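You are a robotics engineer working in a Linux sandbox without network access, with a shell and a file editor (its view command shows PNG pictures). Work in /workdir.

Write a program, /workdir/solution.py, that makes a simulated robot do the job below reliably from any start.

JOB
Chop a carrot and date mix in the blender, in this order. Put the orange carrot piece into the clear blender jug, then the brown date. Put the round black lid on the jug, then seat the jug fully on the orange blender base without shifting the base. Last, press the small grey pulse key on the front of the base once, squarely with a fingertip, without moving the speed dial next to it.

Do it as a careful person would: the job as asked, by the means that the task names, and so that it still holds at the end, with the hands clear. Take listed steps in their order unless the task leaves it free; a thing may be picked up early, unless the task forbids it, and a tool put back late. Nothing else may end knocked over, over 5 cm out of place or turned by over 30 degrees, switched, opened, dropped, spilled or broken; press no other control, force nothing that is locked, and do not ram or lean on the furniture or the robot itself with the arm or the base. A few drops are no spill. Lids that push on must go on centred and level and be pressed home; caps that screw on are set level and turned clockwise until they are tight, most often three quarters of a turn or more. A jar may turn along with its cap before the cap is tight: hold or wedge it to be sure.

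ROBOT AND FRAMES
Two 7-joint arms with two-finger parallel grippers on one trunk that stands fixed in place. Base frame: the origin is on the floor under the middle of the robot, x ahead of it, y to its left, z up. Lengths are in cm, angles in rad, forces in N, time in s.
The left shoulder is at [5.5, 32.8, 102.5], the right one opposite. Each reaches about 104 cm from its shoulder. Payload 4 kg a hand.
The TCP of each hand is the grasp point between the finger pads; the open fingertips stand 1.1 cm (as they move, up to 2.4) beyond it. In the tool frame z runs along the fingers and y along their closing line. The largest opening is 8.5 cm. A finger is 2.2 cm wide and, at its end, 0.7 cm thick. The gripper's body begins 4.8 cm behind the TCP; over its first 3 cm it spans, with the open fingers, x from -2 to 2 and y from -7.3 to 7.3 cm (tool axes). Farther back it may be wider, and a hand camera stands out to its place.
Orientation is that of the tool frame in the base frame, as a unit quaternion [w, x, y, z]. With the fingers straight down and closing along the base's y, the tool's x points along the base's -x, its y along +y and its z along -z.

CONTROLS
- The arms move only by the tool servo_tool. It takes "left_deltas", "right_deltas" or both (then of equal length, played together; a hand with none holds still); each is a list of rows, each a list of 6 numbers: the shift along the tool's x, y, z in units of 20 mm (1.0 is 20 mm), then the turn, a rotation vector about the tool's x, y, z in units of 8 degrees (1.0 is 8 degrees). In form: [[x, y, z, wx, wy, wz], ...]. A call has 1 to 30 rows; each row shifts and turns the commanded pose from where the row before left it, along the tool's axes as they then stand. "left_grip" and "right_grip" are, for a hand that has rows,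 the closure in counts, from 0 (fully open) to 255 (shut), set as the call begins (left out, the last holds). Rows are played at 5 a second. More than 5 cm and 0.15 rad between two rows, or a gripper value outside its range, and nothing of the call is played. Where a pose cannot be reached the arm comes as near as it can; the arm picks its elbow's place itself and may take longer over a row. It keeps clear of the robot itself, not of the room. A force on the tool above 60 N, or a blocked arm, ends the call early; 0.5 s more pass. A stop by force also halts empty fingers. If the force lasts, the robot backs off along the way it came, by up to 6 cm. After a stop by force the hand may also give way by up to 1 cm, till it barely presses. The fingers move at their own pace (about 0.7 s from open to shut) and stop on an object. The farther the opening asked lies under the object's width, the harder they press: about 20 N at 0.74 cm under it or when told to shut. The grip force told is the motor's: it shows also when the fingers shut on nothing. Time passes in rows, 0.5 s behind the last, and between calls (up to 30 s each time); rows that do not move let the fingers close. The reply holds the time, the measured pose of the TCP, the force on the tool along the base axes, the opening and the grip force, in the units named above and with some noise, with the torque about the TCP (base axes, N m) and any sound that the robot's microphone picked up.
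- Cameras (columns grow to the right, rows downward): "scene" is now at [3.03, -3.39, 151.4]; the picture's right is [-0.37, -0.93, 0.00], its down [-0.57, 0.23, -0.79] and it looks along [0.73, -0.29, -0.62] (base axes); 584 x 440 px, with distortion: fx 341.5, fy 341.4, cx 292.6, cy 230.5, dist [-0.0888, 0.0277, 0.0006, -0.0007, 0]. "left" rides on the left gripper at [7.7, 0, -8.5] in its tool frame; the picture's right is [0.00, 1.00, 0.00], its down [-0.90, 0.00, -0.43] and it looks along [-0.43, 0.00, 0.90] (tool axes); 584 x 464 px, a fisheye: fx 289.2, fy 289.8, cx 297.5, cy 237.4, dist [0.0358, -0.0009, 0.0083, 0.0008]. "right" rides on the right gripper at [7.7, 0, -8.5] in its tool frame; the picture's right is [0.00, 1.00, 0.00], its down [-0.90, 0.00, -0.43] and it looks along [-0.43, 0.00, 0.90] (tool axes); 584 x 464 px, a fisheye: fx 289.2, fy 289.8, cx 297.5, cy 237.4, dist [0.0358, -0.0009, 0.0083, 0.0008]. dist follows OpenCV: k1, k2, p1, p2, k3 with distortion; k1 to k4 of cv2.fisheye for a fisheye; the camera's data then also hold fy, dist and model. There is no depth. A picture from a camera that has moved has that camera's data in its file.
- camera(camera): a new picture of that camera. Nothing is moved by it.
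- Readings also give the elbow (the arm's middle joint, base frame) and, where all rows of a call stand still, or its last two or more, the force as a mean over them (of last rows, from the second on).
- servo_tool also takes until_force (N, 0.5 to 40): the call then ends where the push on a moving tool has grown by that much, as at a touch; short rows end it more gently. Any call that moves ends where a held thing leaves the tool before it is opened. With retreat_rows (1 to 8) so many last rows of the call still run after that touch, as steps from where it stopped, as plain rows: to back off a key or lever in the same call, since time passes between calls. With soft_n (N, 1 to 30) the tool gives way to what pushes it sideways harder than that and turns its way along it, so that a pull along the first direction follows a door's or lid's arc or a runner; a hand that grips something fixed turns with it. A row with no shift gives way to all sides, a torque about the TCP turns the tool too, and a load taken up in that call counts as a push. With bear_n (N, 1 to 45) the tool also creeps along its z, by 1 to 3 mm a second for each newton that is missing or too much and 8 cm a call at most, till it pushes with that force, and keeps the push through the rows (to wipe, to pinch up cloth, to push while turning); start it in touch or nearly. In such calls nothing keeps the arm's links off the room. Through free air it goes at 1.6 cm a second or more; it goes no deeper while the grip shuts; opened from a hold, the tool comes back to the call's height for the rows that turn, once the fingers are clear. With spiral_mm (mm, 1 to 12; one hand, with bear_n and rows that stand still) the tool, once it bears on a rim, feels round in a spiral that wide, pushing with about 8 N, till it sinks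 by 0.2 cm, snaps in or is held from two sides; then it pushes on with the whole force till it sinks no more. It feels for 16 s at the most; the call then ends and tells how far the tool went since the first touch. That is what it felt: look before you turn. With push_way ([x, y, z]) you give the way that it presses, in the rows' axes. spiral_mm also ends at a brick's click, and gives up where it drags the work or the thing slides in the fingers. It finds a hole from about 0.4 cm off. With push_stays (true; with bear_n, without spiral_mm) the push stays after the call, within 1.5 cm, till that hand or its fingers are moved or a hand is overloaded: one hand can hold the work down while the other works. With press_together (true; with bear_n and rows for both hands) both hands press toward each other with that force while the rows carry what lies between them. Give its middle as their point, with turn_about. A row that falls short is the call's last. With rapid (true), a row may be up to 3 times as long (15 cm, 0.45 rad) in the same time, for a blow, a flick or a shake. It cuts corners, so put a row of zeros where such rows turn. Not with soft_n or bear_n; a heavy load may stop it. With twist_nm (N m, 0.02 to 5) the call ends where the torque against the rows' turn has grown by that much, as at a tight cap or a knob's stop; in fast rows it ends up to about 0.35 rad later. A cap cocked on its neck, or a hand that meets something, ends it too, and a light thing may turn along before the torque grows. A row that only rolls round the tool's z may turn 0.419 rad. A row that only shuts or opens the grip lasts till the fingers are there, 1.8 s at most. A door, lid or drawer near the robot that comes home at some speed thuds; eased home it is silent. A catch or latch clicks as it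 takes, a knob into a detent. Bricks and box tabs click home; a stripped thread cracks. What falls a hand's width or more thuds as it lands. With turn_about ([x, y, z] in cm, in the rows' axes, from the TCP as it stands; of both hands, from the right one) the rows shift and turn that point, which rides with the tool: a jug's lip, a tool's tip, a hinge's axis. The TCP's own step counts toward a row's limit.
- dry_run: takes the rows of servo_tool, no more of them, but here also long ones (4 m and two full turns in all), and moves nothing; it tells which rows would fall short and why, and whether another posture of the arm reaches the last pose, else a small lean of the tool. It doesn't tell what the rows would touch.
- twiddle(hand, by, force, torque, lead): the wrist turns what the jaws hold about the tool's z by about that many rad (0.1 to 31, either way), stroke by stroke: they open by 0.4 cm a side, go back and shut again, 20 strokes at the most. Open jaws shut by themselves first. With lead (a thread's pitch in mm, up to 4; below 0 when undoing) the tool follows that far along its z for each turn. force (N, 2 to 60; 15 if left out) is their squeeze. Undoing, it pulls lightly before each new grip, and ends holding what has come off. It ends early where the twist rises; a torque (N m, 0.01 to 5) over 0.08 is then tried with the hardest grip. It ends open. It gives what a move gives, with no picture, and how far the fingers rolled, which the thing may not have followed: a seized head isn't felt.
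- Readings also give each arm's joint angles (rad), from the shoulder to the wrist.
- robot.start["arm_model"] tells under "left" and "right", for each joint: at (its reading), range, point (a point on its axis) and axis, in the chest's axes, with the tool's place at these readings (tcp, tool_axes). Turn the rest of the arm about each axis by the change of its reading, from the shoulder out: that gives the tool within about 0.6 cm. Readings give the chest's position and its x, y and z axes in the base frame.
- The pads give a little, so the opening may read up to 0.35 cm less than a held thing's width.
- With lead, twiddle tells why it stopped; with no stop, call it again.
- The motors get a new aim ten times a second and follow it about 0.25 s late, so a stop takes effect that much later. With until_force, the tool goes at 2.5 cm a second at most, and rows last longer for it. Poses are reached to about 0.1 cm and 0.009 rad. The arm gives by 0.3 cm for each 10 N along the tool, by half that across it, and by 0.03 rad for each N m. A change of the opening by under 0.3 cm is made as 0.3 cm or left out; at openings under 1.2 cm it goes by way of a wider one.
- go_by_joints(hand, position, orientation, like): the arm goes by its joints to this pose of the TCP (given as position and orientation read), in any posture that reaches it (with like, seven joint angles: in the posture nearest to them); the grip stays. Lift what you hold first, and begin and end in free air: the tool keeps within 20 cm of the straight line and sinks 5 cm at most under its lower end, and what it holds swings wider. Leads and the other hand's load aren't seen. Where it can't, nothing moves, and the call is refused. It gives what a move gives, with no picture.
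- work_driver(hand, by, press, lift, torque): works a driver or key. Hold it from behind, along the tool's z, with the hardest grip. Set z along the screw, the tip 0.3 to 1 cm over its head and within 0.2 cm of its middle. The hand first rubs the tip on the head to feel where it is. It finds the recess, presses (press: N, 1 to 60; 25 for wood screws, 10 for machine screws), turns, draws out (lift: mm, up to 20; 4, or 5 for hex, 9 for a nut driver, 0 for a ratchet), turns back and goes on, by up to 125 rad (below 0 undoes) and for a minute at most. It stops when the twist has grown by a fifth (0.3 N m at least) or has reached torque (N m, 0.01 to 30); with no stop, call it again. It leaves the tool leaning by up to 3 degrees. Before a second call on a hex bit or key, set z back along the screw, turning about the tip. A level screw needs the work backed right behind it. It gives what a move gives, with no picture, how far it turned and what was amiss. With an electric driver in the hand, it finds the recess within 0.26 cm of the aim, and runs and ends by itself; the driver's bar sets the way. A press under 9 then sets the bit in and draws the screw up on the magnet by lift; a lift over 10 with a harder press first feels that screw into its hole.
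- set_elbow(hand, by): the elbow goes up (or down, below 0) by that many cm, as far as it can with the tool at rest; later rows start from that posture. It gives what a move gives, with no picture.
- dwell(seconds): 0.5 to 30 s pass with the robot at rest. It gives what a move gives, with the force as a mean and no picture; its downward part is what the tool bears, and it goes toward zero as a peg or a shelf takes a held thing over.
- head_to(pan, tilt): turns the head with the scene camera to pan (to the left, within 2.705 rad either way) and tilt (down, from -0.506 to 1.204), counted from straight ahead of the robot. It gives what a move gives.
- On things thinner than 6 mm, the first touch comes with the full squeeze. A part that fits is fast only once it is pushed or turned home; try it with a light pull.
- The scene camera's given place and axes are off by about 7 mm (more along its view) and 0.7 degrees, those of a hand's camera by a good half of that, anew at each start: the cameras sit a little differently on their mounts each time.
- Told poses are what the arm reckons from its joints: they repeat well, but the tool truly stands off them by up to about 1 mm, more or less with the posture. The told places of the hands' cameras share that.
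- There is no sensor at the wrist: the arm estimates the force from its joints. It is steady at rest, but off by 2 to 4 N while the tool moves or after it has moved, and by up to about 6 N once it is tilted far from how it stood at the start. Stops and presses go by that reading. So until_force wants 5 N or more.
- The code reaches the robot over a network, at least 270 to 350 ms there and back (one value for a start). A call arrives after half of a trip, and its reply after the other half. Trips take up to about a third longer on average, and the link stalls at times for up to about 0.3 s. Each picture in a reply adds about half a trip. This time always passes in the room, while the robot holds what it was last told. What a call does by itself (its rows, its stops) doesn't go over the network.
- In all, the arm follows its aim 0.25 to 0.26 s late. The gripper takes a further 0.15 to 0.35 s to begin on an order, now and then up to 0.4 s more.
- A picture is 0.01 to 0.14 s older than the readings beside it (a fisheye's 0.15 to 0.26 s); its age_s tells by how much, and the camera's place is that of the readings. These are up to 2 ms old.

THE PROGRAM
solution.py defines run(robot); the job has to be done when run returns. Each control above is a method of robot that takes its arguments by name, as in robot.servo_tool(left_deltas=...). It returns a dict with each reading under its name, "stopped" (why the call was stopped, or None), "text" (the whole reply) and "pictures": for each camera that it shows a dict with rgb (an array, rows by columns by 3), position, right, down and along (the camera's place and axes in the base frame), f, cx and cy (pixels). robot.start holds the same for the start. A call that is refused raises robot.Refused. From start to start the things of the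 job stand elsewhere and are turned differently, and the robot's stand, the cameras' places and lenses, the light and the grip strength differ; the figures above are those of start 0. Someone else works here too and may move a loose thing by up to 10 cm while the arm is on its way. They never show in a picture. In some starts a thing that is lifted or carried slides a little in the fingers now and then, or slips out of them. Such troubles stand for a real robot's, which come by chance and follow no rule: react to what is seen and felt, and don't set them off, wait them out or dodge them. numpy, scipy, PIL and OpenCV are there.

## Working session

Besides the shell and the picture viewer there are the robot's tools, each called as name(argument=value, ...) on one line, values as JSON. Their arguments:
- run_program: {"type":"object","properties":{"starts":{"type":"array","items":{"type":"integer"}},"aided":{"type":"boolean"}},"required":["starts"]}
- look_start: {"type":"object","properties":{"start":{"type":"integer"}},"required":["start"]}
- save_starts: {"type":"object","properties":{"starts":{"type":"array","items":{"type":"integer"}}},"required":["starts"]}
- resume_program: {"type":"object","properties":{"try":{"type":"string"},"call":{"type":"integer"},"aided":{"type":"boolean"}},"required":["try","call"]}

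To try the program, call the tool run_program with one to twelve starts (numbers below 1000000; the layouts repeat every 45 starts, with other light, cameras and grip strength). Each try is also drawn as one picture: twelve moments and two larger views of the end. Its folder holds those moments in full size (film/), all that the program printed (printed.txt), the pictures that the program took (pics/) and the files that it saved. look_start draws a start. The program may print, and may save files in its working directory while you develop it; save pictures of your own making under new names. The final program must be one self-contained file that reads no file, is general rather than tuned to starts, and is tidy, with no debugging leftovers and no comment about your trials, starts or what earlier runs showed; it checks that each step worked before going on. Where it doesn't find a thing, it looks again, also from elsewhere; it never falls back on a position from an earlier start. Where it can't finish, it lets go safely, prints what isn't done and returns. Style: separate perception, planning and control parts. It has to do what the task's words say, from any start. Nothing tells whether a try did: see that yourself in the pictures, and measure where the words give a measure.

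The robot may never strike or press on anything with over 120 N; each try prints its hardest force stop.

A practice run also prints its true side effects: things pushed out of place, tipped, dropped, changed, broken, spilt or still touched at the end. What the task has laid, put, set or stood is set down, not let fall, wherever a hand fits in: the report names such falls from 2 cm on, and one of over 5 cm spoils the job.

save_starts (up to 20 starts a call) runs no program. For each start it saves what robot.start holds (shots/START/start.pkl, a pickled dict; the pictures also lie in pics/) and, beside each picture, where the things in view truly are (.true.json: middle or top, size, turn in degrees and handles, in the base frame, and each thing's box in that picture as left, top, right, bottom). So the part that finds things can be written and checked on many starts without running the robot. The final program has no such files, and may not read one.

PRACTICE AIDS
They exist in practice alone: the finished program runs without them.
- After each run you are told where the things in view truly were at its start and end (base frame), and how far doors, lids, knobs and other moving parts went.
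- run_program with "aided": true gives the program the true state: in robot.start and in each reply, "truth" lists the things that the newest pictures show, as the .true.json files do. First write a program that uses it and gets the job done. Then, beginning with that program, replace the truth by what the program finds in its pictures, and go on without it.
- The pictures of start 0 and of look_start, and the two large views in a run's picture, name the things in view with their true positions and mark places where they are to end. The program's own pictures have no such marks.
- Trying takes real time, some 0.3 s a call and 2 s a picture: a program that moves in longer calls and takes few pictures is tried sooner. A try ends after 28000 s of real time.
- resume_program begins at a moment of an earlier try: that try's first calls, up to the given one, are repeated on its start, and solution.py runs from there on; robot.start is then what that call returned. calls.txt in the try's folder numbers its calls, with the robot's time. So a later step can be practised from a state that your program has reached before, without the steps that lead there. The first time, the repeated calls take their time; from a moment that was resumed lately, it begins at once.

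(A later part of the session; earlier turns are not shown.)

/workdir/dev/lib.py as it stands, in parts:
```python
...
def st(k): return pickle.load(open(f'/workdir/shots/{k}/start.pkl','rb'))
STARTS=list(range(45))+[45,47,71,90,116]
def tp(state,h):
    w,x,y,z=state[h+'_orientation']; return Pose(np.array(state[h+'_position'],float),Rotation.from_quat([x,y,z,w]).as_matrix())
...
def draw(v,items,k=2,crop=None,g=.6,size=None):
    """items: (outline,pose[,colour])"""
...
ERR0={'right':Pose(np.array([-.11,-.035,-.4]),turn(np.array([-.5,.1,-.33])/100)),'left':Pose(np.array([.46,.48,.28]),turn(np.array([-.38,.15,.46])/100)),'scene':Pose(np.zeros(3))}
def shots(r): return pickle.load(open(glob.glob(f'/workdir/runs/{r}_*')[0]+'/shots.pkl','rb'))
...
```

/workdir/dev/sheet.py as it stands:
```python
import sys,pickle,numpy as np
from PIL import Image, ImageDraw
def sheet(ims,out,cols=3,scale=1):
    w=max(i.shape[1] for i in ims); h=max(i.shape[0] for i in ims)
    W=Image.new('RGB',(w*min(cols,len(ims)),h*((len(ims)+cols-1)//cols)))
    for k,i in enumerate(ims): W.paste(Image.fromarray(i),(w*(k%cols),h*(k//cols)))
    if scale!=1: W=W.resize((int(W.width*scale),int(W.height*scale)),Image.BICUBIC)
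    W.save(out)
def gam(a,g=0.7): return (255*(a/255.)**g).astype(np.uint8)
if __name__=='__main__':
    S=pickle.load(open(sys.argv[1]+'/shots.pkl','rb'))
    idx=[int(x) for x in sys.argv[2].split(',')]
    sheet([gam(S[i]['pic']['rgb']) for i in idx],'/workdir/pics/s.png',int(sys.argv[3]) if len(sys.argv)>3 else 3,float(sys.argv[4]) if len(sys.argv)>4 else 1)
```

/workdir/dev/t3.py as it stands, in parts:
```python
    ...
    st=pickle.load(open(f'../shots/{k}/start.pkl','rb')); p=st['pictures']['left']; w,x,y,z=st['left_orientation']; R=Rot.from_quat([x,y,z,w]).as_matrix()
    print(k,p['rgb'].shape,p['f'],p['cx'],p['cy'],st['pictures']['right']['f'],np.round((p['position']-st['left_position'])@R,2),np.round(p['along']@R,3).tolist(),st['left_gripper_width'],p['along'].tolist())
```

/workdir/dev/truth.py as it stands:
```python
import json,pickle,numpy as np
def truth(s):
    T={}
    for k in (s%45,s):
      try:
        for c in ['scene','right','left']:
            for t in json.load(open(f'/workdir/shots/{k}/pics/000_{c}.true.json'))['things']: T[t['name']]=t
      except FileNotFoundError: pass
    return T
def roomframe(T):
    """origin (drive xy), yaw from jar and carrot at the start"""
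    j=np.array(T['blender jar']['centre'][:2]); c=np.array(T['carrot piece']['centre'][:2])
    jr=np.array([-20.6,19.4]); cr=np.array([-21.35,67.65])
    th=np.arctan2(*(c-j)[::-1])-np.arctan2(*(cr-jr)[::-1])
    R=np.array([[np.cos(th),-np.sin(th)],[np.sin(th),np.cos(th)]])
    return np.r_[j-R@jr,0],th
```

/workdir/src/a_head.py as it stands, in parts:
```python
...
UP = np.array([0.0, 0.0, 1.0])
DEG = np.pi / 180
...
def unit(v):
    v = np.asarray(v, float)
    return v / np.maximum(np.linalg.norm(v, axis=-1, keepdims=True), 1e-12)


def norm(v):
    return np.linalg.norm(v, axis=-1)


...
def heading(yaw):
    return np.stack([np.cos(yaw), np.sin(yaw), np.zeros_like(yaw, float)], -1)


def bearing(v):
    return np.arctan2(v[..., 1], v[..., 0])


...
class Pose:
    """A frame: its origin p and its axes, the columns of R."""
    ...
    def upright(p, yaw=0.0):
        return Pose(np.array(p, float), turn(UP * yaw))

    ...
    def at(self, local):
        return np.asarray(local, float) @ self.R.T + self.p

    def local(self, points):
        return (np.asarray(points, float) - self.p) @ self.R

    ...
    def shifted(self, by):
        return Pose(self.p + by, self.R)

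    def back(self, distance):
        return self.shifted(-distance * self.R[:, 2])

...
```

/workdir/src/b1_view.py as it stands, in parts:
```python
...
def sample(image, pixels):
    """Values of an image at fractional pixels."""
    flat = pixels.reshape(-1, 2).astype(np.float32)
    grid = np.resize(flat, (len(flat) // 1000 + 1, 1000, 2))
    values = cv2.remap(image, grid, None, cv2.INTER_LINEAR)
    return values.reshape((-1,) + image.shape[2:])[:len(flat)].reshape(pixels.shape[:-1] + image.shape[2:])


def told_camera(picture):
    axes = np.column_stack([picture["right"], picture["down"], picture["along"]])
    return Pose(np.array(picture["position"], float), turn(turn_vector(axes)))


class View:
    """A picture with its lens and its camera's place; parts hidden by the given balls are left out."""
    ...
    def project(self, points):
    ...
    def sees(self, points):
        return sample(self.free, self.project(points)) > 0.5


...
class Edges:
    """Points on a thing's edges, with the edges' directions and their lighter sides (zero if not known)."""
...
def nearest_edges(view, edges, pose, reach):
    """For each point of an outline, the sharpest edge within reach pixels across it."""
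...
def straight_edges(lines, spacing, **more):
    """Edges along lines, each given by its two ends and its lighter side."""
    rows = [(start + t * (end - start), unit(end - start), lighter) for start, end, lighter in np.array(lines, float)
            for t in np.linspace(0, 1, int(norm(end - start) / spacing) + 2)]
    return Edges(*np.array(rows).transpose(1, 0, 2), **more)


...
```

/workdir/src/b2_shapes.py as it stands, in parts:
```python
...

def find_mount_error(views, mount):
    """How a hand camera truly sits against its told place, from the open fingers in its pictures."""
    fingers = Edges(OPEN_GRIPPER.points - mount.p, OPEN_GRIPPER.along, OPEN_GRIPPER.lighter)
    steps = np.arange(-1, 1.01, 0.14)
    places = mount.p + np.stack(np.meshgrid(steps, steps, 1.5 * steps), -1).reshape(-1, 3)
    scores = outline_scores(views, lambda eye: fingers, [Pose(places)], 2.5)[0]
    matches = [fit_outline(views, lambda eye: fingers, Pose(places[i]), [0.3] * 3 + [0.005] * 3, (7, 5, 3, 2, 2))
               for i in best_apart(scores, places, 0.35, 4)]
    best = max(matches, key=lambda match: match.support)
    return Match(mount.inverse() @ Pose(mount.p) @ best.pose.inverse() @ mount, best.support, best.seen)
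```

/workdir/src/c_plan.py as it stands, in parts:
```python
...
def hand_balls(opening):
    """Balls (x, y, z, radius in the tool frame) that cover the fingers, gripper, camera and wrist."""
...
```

View /workdir/pics/s.png

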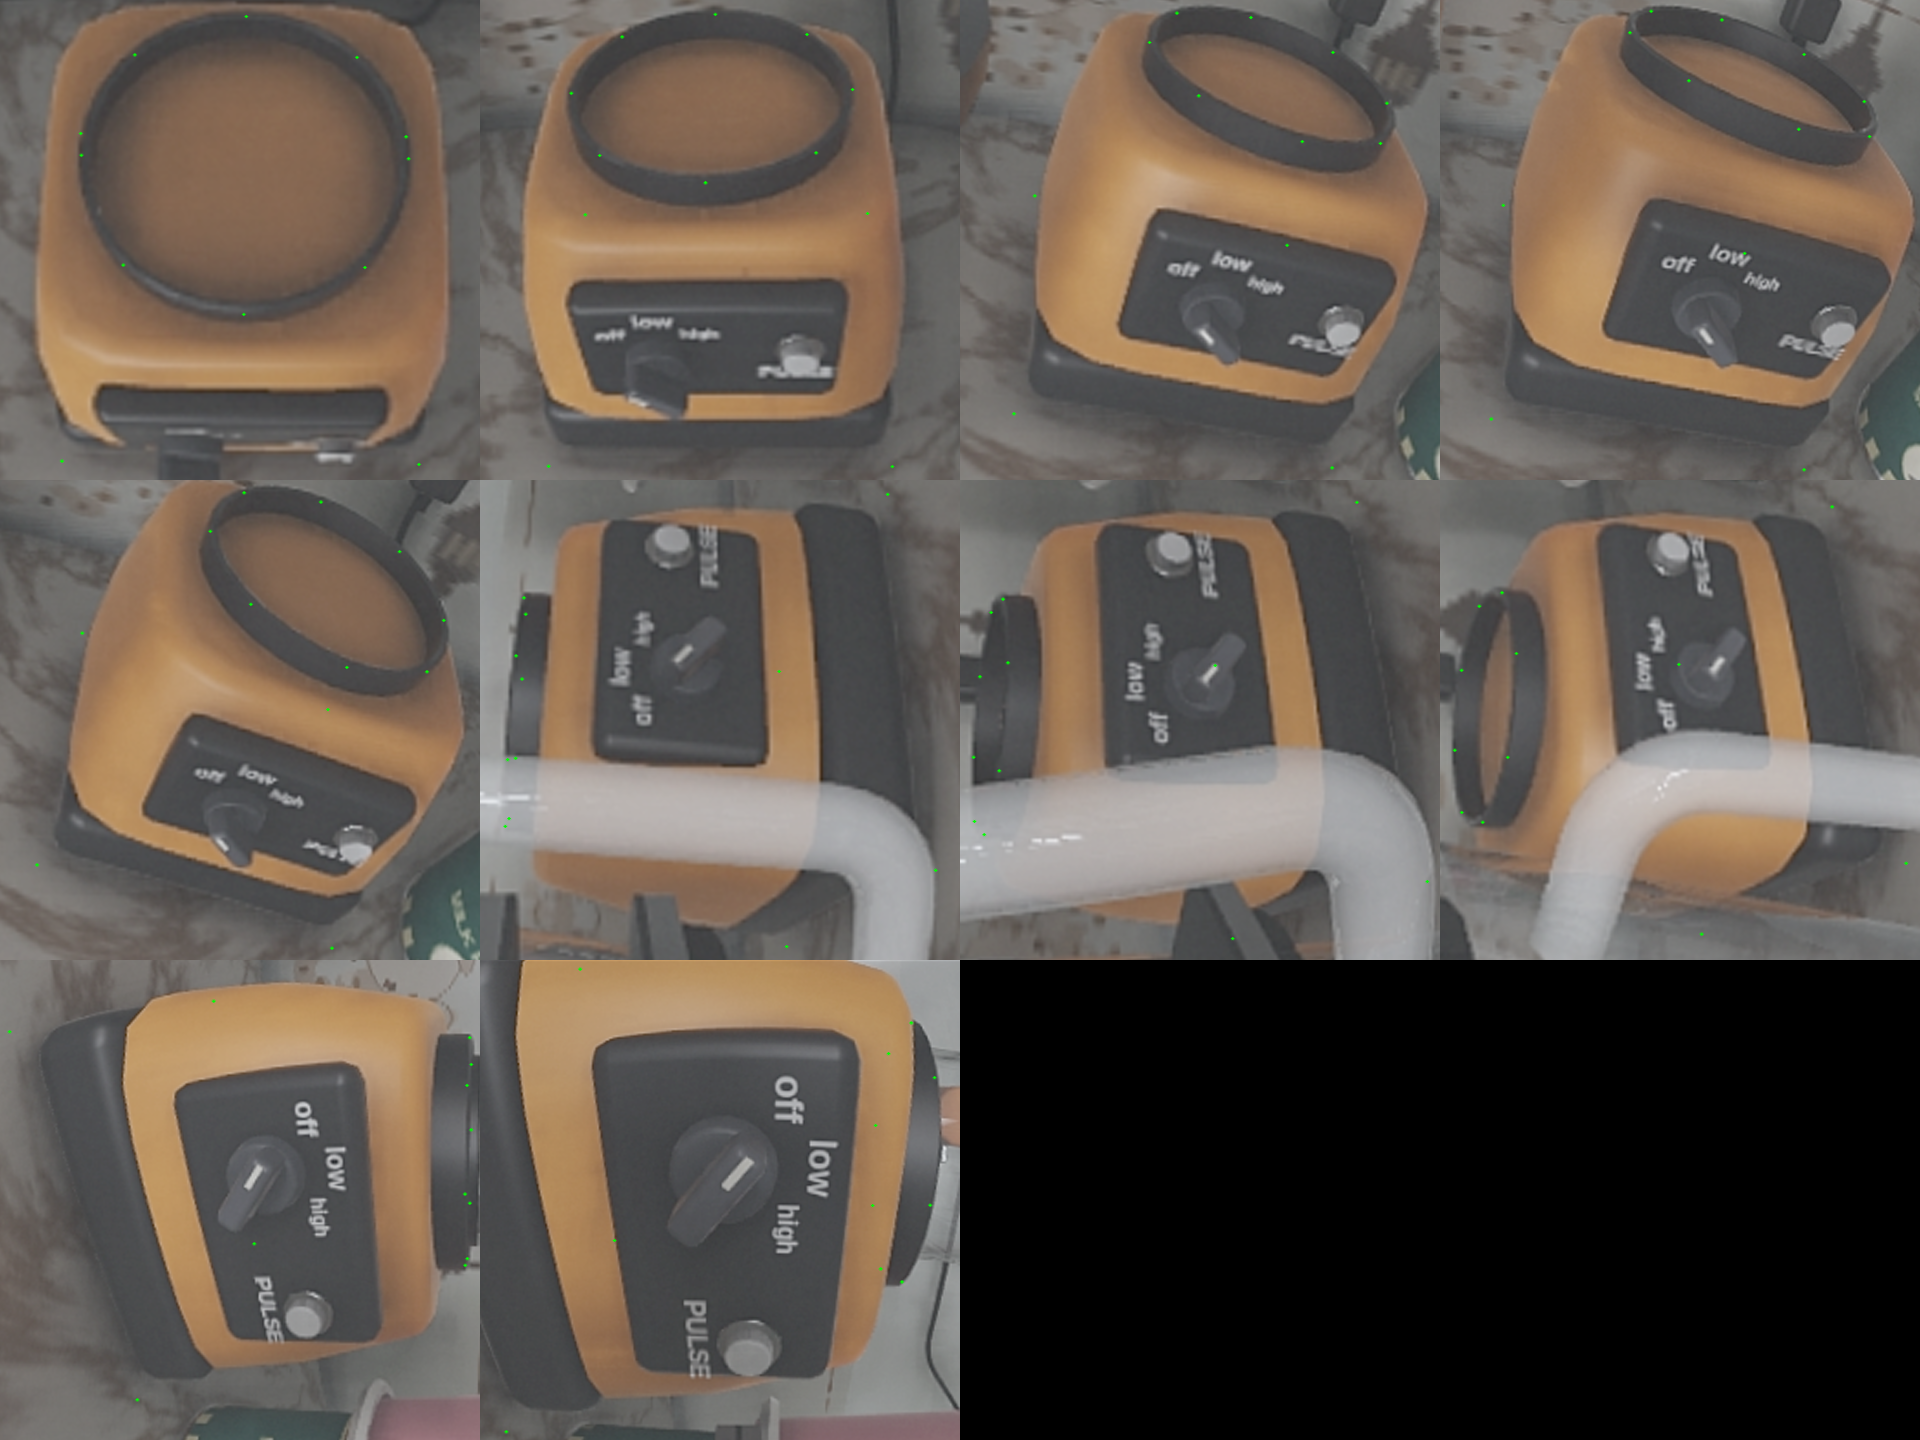

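```bash
cd /workdir && python3 - <<'EOF'
s=open('src/b2_shapes.py').read()
a=s.index('def find_mount_error')
s=s[:a].rstrip('\n')+'''

# Each thing's frame has its origin in the middle of its underside. Round parts are given by radius and heights.
# The jug's x points to its handle; the base's x points from its front to its back.
LID_DISC = (8.0, 1.2, 2.0)
JUG_FOOT = (5.3, 0.1, 2.0)
JUG_WALL = ((5.3, 2.0), (7.4, 25.0))
JUG_HANDLE = ((7.6, 22.5), (8.8, 22.3), (10.0, 21.5), (10.6, 20.0), (10.6, 11.0), (10.0, 9.7), (6.8, 9.0))
HANDLE_RADIUS = 0.8
BASE_RING = (5.85, 6.3, 16.6, 18.0)
BASE_FOOT = (8.5, 8.5, 3.5)
# Each side of the control panel: where it meets the body (x, distance out) and its front edge (x, distance out).
PANEL_TOP = ((-8.0, 14.2), (-9.0, 14.2))
PANEL_BOTTOM = ((-8.4, -6.8), (-9.0, -6.8))
PANEL_SIDE = ((-8.0, 5.8), (-9.0, 5.8))
KEY_FACE = (-10.9, -4.0, 11.5)
KEY_RADIUS = 0.7

ROUND = heading(np.arange(48) * np.pi / 24)


def circle_edges(radius, height, lighter, **more):
    return Edges(ROUND * radius + UP * np.asarray(height)[..., None], np.cross(UP, ROUND), lighter, **more)


def facing(eye, radius):
    """How far the eye stands outside each point of an upright round wall."""
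    return (eye * ROUND).sum(-1) - radius


def lid_outline(eye):
    radius, low, high = LID_DISC
    return circle_edges(radius, np.where((facing(eye, radius) > 0) == (eye[..., 2] > low), low, high), ROUND)


def foot_outline(eye):
    radius, low, high = JUG_FOOT
    near = facing(eye, radius) > 0
    wide = facing(eye, radius) > 0.25 * eye[..., 2]
    return (circle_edges(radius, np.where(near, low, high), ROUND) + circle_edges(radius, high, UP, shown=wide))


def wall_outline(eye):
    (low_radius, low), (high_radius, high) = JUG_WALL
    share = np.tile(np.linspace(0.05, 0.9, 12), 2)[:, None]
    radius_at_eye = low_radius + (high_radius - low_radius) * (eye[..., 2] - low) / (high - low)
    cosine = radius_at_eye / np.maximum(norm(eye[..., :2]), 1e-6)
    out = heading(bearing(eye) + np.repeat([-1, 1], 12) * np.arccos(np.clip(cosine, -1, 1)))
    bottom, top = out * low_radius + UP * low, out * high_radius + UP * high
    return Edges(bottom + share * (top - bottom), unit(top - bottom), -out, cosine < 0.85)


def rim_outline(eye):
    radius, height = JUG_WALL[1]
    return circle_edges(radius, height, -ROUND, shown=facing(eye, radius) < 0)


def handle_outline(eye):
    corners = np.insert(JUG_HANDLE, 1, 0, axis=1)
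    pieces = [(a + (k + 0.5) / count * (b - a), unit(b - a))
              for a, b, count in zip(corners, corners[1:], (2, 2, 2, 12, 2, 4)) for k in range(count)]
    middle, along = np.array(pieces * 2).transpose(1, 0, 2)
    to_eye = eye - middle
    to_eye = to_eye - along * (to_eye * along).sum(-1, keepdims=True)
    out = np.cross(along, unit(to_eye)) * np.repeat([-1, 1], len(pieces))[:, None]
    return Edges(middle + HANDLE_RADIUS * out, along, -out, norm(to_eye) > 0.3 * norm(eye - middle))


def base_outline(eye):
    inner, outer, floor, top = BASE_RING
    front, side, height = BASE_FOOT
    toward = (unit(eye * [1, 1, 0]) * ROUND).sum(-1)
    floor_shows = 2 * inner * np.abs(toward) * (eye[..., 2] - top) > 2.5 * norm(eye[..., :2])
    edges = (circle_edges(outer, floor, ROUND, shown=(facing(eye, outer) > 3) & (eye[..., 2] > top))
             + circle_edges(inner, np.where(facing(eye, inner) > 0, top, floor), -ROUND, shown=floor_shows)
             + straight_edges([[(-front, -5.5, height), (-front, 5.5, height), UP]], 0.8, shown=eye[..., 0] < -14))
    for sign in (-1, 1):
        edges += straight_edges([[(-5.5, sign * side, height), (5.5, sign * side, height), UP]], 1.0,
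                                shown=sign * eye[..., 1] > side + 5)
    left = np.array([0, 1.0, 0])
    for out, ends, rims in ((UP, (-4.8 * left, 4.8 * left), PANEL_TOP), (-UP, (-4.8 * left, 4.8 * left), PANEL_BOTTOM),
                            (left, (7.8 * UP, 13.2 * UP), PANEL_SIDE), (-left, (7.8 * UP, 13.2 * UP), PANEL_SIDE)):
        for (x, distance), side_shows in zip(rims, (True, False)):
            edges += straight_edges([[end + distance * out + [x, 0, 0] for end in ends] + [out]], 0.6,
                                    shown=((eye @ out > rims[0][1]) == side_shows) & (eye[..., 0] < -14))
    return Edges(edges.points, edges.along, edges.lighter, edges.shown, ORANGE)


def key_outline(eye):
    out = ROUND[::2, ::-1]
    return Edges(KEY_FACE + KEY_RADIUS * out, np.cross(out, [1, 0, 0]), -out, eye[..., 0] < KEY_FACE[0])


'''+s[a:]
open('src/b2_shapes.py','w').write(s)
EOF
cd dev; cat > learn_shape.py <<'EOF'
import lib
from lib import *
def learn(names,outline,cases,free=None,reaches=(8,6,4,3,2,2),prior=1.0):
    shp=[np.shape(getattr(lib,n)) for n in names]; x=np.concatenate([np.ravel(getattr(lib,n)) for n in names]).astype(float); x0=x.copy()
    def put(x):
        k=0
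        for n,s in zip(names,shp): m=int(np.prod(s)); setattr(lib,n,x[k:k+m].reshape(s) if s else float(x[k])); k+=m
    Y=np.zeros((len(cases),3))
    for reach in reaches:
        put(x); F=[nearest_edges(v,outline(P.local(v.eye)),P.shifted(y),reach) for (v,P),y in zip(cases,Y)]
        def res(z):
            put(z[:len(x)]); Z=z[len(x):].reshape(-1,3)
            e=np.concatenate([((v.project(P.at(outline(P.local(v.eye)).points)+y)-f[0])*f[1]).sum(-1)*f[2] for (v,P),f,y in zip(cases,F,Z)]); s=max(reach/4,.5)
            return np.r_[np.sign(e)*np.sqrt(np.log1p((e/s)**2)),(z[:len(x)]-x0)/prior*3,Z.ravel()/.03]
        r=least_squares(res,np.r_[x,Y.ravel()],max_nfev=8,diff_step=None); x=r.x[:len(x)]; Y=r.x[len(x):].reshape(-1,3)
    put(x)
    for n in names: print(n,'=',np.round(getattr(lib,n),2).tolist())
    print('shifts',Y.mean(0),Y.std(0))
if __name__=='__main__':
    Bs=Pose.upright([79.2,-56.4,84.9],2.9*DEG); J=Pose.upright([59.2,-36.4,84.9],228*DEG); Ld=Pose.upright([58.1,-14.4,84.9])
    def cases(A,P,h,dist):
        out=[]
        for s in A:
            if s['cam']=='scene': continue
            T=tp(s['state'],s['cam']); b=hand_balls(s['state'][s['cam']+'_gripper_width']); b[:,:3]=T.at(b[:,:3])
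            v=View(s['pic'],told_camera(s['pic'])@ERR0[s['cam']],blockers=b)
            if v.sees(P.p+UP*h) and norm(v.eye-P.p)<dist and all(norm(v.eye-o[0].eye)>3 for o in out): out.append((v,P))
        print(len(out),'cases'); return out
    cb=cases(shots('005')+shots('010')[:4]+shots('013')[6:7]+shots('016')[:3],Bs,10,62)
    learn(['BASE_RING','BASE_FOOT','PANEL_TOP','PANEL_BOTTOM','PANEL_SIDE'],base_outline,cb)
    learn(['KEY_FACE','KEY_RADIUS'],key_outline,[c for c in cb if norm(Bs.local(c[0].eye))<48],reaches=(4,3,2,2))
    cj=cases(shots('005')+shots('007')[:5],J,2,70)
    learn(['JUG_FOOT','JUG_WALL','JUG_HANDLE','HANDLE_RADIUS'],lambda e:foot_outline(e)+wall_outline(e)+rim_outline(e)+handle_outline(e),cj)
    cl=cases(shots('005')+shots('007')[:8],Ld,2,60)
    learn(['LID_DISC'],lid_outline,cl)
    ims=[draw(v,[(lambda e:base_outline(e)+key_outline(e),P)],crop=15,size=450) for v,P in cb[::max(1,len(cb)//4)][:4]]
    ims+=[draw(v,[(lambda e:foot_outline(e)+wall_outline(e)+rim_outline(e)+handle_outline(e),P)],crop=15,size=450) for v,P in cj[::max(1,len(cj)//3)][:3]]+[draw(cl[-1][0],[(lid_outline,Ld)],crop=15,size=450)]
    sheet(ims,'/workdir/pics/s.png',4)
EOF
time python3 learn_shape.py
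```

```text
8 cases
BASE_RING = [5.97, 6.34, 16.58, 18.16]
BASE_FOOT = [9.64, 9.73, 4.93]
PANEL_TOP = [[-8.45, 14.48], [-9.1, 14.55]]
PANEL_BOTTOM = [[-8.4, -6.8], [-9.61, -7.2]]
PANEL_SIDE = [[-9.19, 6.03], [-9.62, 5.85]]
shifts [0.01 0.   0.  ] [0.04 0.03 0.04]
KEY_FACE = [-10.76, -4.03, 11.5]
KEY_RADIUS = 0.77
shifts [ 0. -0.  0.] [0.02 0.04 0.03]
8 cases
JUG_FOOT = [5.16, -0.1, 2.28]
JUG_WALL = [[4.97, 2.04], [7.47, 25.04]]
JUG_HANDLE = [[7.6, 22.53], [9.2, 22.53], [10.31, 21.87], [10.61, 20.6], [10.61, 11.01], [9.81, 9.83], [6.79, 9.04]]
HANDLE_RADIUS = 0.74
shifts [0.   0.05 0.  ] [0.03 0.03 0.04]
9 cases
LID_DISC = [7.92, 1.2, 2.49]
shifts [0.01 0.02 0.  ] [0.03 0.04 0.02]
real	0m49.868s
user	0m57.957s
sys	0m0.269s
```

View /workdir/pics/s.png

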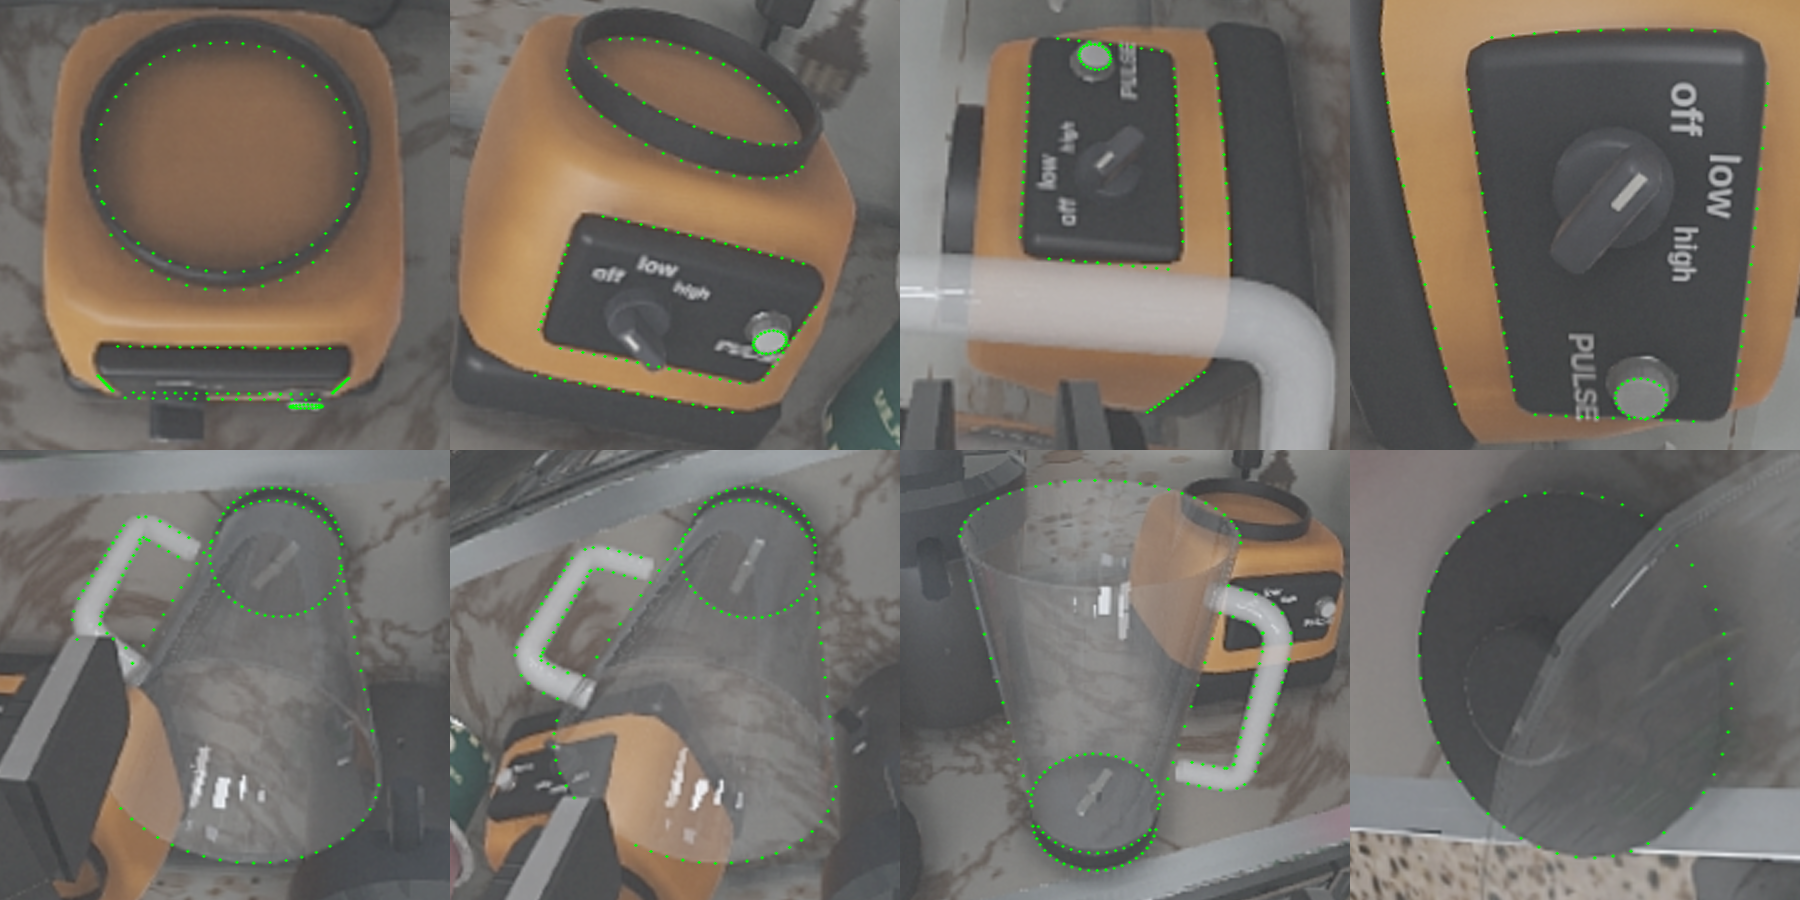

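```bash
cd /workdir && python3 - <<'EOF'
import re
s=open('src/b2_shapes.py').read()
for n,v in dict(LID_DISC='(7.93, 1.2, 2.45)',JUG_FOOT='(5.17, 0.0, 2.25)',JUG_WALL='((4.97, 2.0), (7.47, 25.0))',JUG_HANDLE='((7.6, 22.5), (9.2, 22.5), (10.3, 21.85), (10.6, 20.6), (10.6, 11.0), (9.8, 9.8), (6.8, 9.05))',HANDLE_RADIUS='0.75',
 BASE_RING='(5.97, 6.34, 16.6, 18.1)',BASE_FOOT='(9.64, 9.73, 4.93)',PANEL_TOP='((-8.45, 14.48), (-9.2, 14.55))',PANEL_BOTTOM='((-9.4, -7.15), (-9.61, -7.2))',PANEL_SIDE='((-9.19, 6.03), (-9.62, 5.85))',KEY_FACE='(-10.85, -4.0, 11.5)',KEY_RADIUS='0.77').items():
    s=re.sub(rf'^{n} = .*$',f'{n} = {v}',s,flags=re.M)
open('src/b2_shapes.py','w').write(s)
EOF
cd dev; cat > t4.py <<'EOF'
from lib import *
ims=[];D=[];C=[]
for k in STARTS:
    s=st(k); T=truth(k)
    for c,p in s['pictures'].items():
        v=View(p,told_camera(p))
        for name,out in(('date',D),('carrot piece',C)):
            if name not in [t['name'] for t in json.load(open(f'/workdir/shots/{k}/pics/000_{c}.true.json'))['things']]: continue
            P=np.array(T[name]['centre']); g=np.arange(-8,8,.2); G=np.dstack([*np.meshgrid(g,g),np.zeros((80,80))])+P
            top=sample(v.rgb,v.project(G))
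            if name=='date': ims.append((c,cv2.resize(gam(top,.7),(110,110),interpolation=cv2.INTER_CUBIC)))
            bg=np.median(top.reshape(-1,3),0); sm=cv2.GaussianBlur(top,(0,0),2)[28:52,28:52].reshape(-1,3)
            if name=='date': f=sm[np.argmin(sm[:,2]+sm[:,1]-sm[:,0])]
            else: f=sm[np.argmax(sm[:,0]-sm[:,2])]
            w=np.median(v.rgb.reshape(-1,3)/(v.rgb.mean(2).reshape(-1,1)+1),0)
            out.append(np.r_[c=='scene',f/bg,f/w/ (f/w).mean(),bg/w/(bg/w).mean(),bg.mean()])
for A in(np.array(D),np.array(C)):
  for sc in(1,0): print((A[:,0]==sc).sum()); print(np.percentile(A[A[:,0]==sc,1:],[2,25,50,75,98],axis=0))
sheet([i for c,i in ims if c=='scene']+[i for c,i in ims if c!='scene'],'/workdir/pics/s.png',16)
EOF
python3 t4.py
```

```text
50
[[  0.42   0.35   0.35   1.13   0.9    0.84   1.03   0.95   0.93  68.35]
 [  0.5    0.44   0.42   1.17   0.92   0.86   1.05   0.97   0.94  78.64]
 [  0.53   0.46   0.45   1.18   0.93   0.89   1.08   0.97   0.95  85.55]
 [  0.61   0.51   0.5    1.21   0.93   0.9    1.09   0.99   0.96  95.68]
 [  0.68   0.56   0.57   1.26   0.95   0.93   1.11   1.     0.97 112.54]]
100
[[   nan    nan    nan    nan    nan    nan    nan    nan    nan   0.  ]
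 [   nan    nan    nan    nan    nan    nan    nan    nan    nan  66.04]
 [   nan    nan    nan    nan    nan    nan    nan    nan    nan  88.63]
 [   nan    nan    nan    nan    nan    nan    nan    nan    nan  98.56]
 [   nan    nan    nan    nan    nan    nan    nan    nan    nan 118.54]]
50
[[  1.6    1.01   0.62   1.46   0.89   0.54   1.06   0.98   0.93  71.04]
 [  1.71   1.16   0.73   1.5    0.91   0.55   1.07   0.98   0.94  81.85]
 [  1.77   1.19   0.75   1.51   0.93   0.56   1.07   0.99   0.94  90.77]
 [  1.89   1.25   0.79   1.53   0.94   0.57   1.08   0.99   0.94  97.46]
 [  2.06   1.46   0.92   1.55   0.96   0.58   1.09   1.     0.95 111.14]]
100
[[   nan    nan    nan    nan    nan    nan    nan    nan    nan   0.  ]
 [   nan    nan    nan    nan    nan    nan    nan    nan    nan  85.67]
 [   nan    nan    nan    nan    nan    nan    nan    nan    nan  97.23]
 [   nan    nan    nan    nan    nan    nan    nan    nan    nan 110.11]
 [   nan    nan    nan    nan    nan    nan    nan    nan    nan 120.58]]/workdir/dev/t4.py:16: RuntimeWarning: invalid value encountered in divide
  out.append(np.r_[c=='scene',f/bg,f/w/ (f/w).mean(),bg/w/(bg/w).mean(),bg.mean()])
/workdir/dev/t4.py:16: RuntimeWarning: divide by zero encountered in divide
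  out.append(np.r_[c=='scene',f/bg,f/w/ (f/w).mean(),bg/w/(bg/w).mean(),bg.mean()])
```

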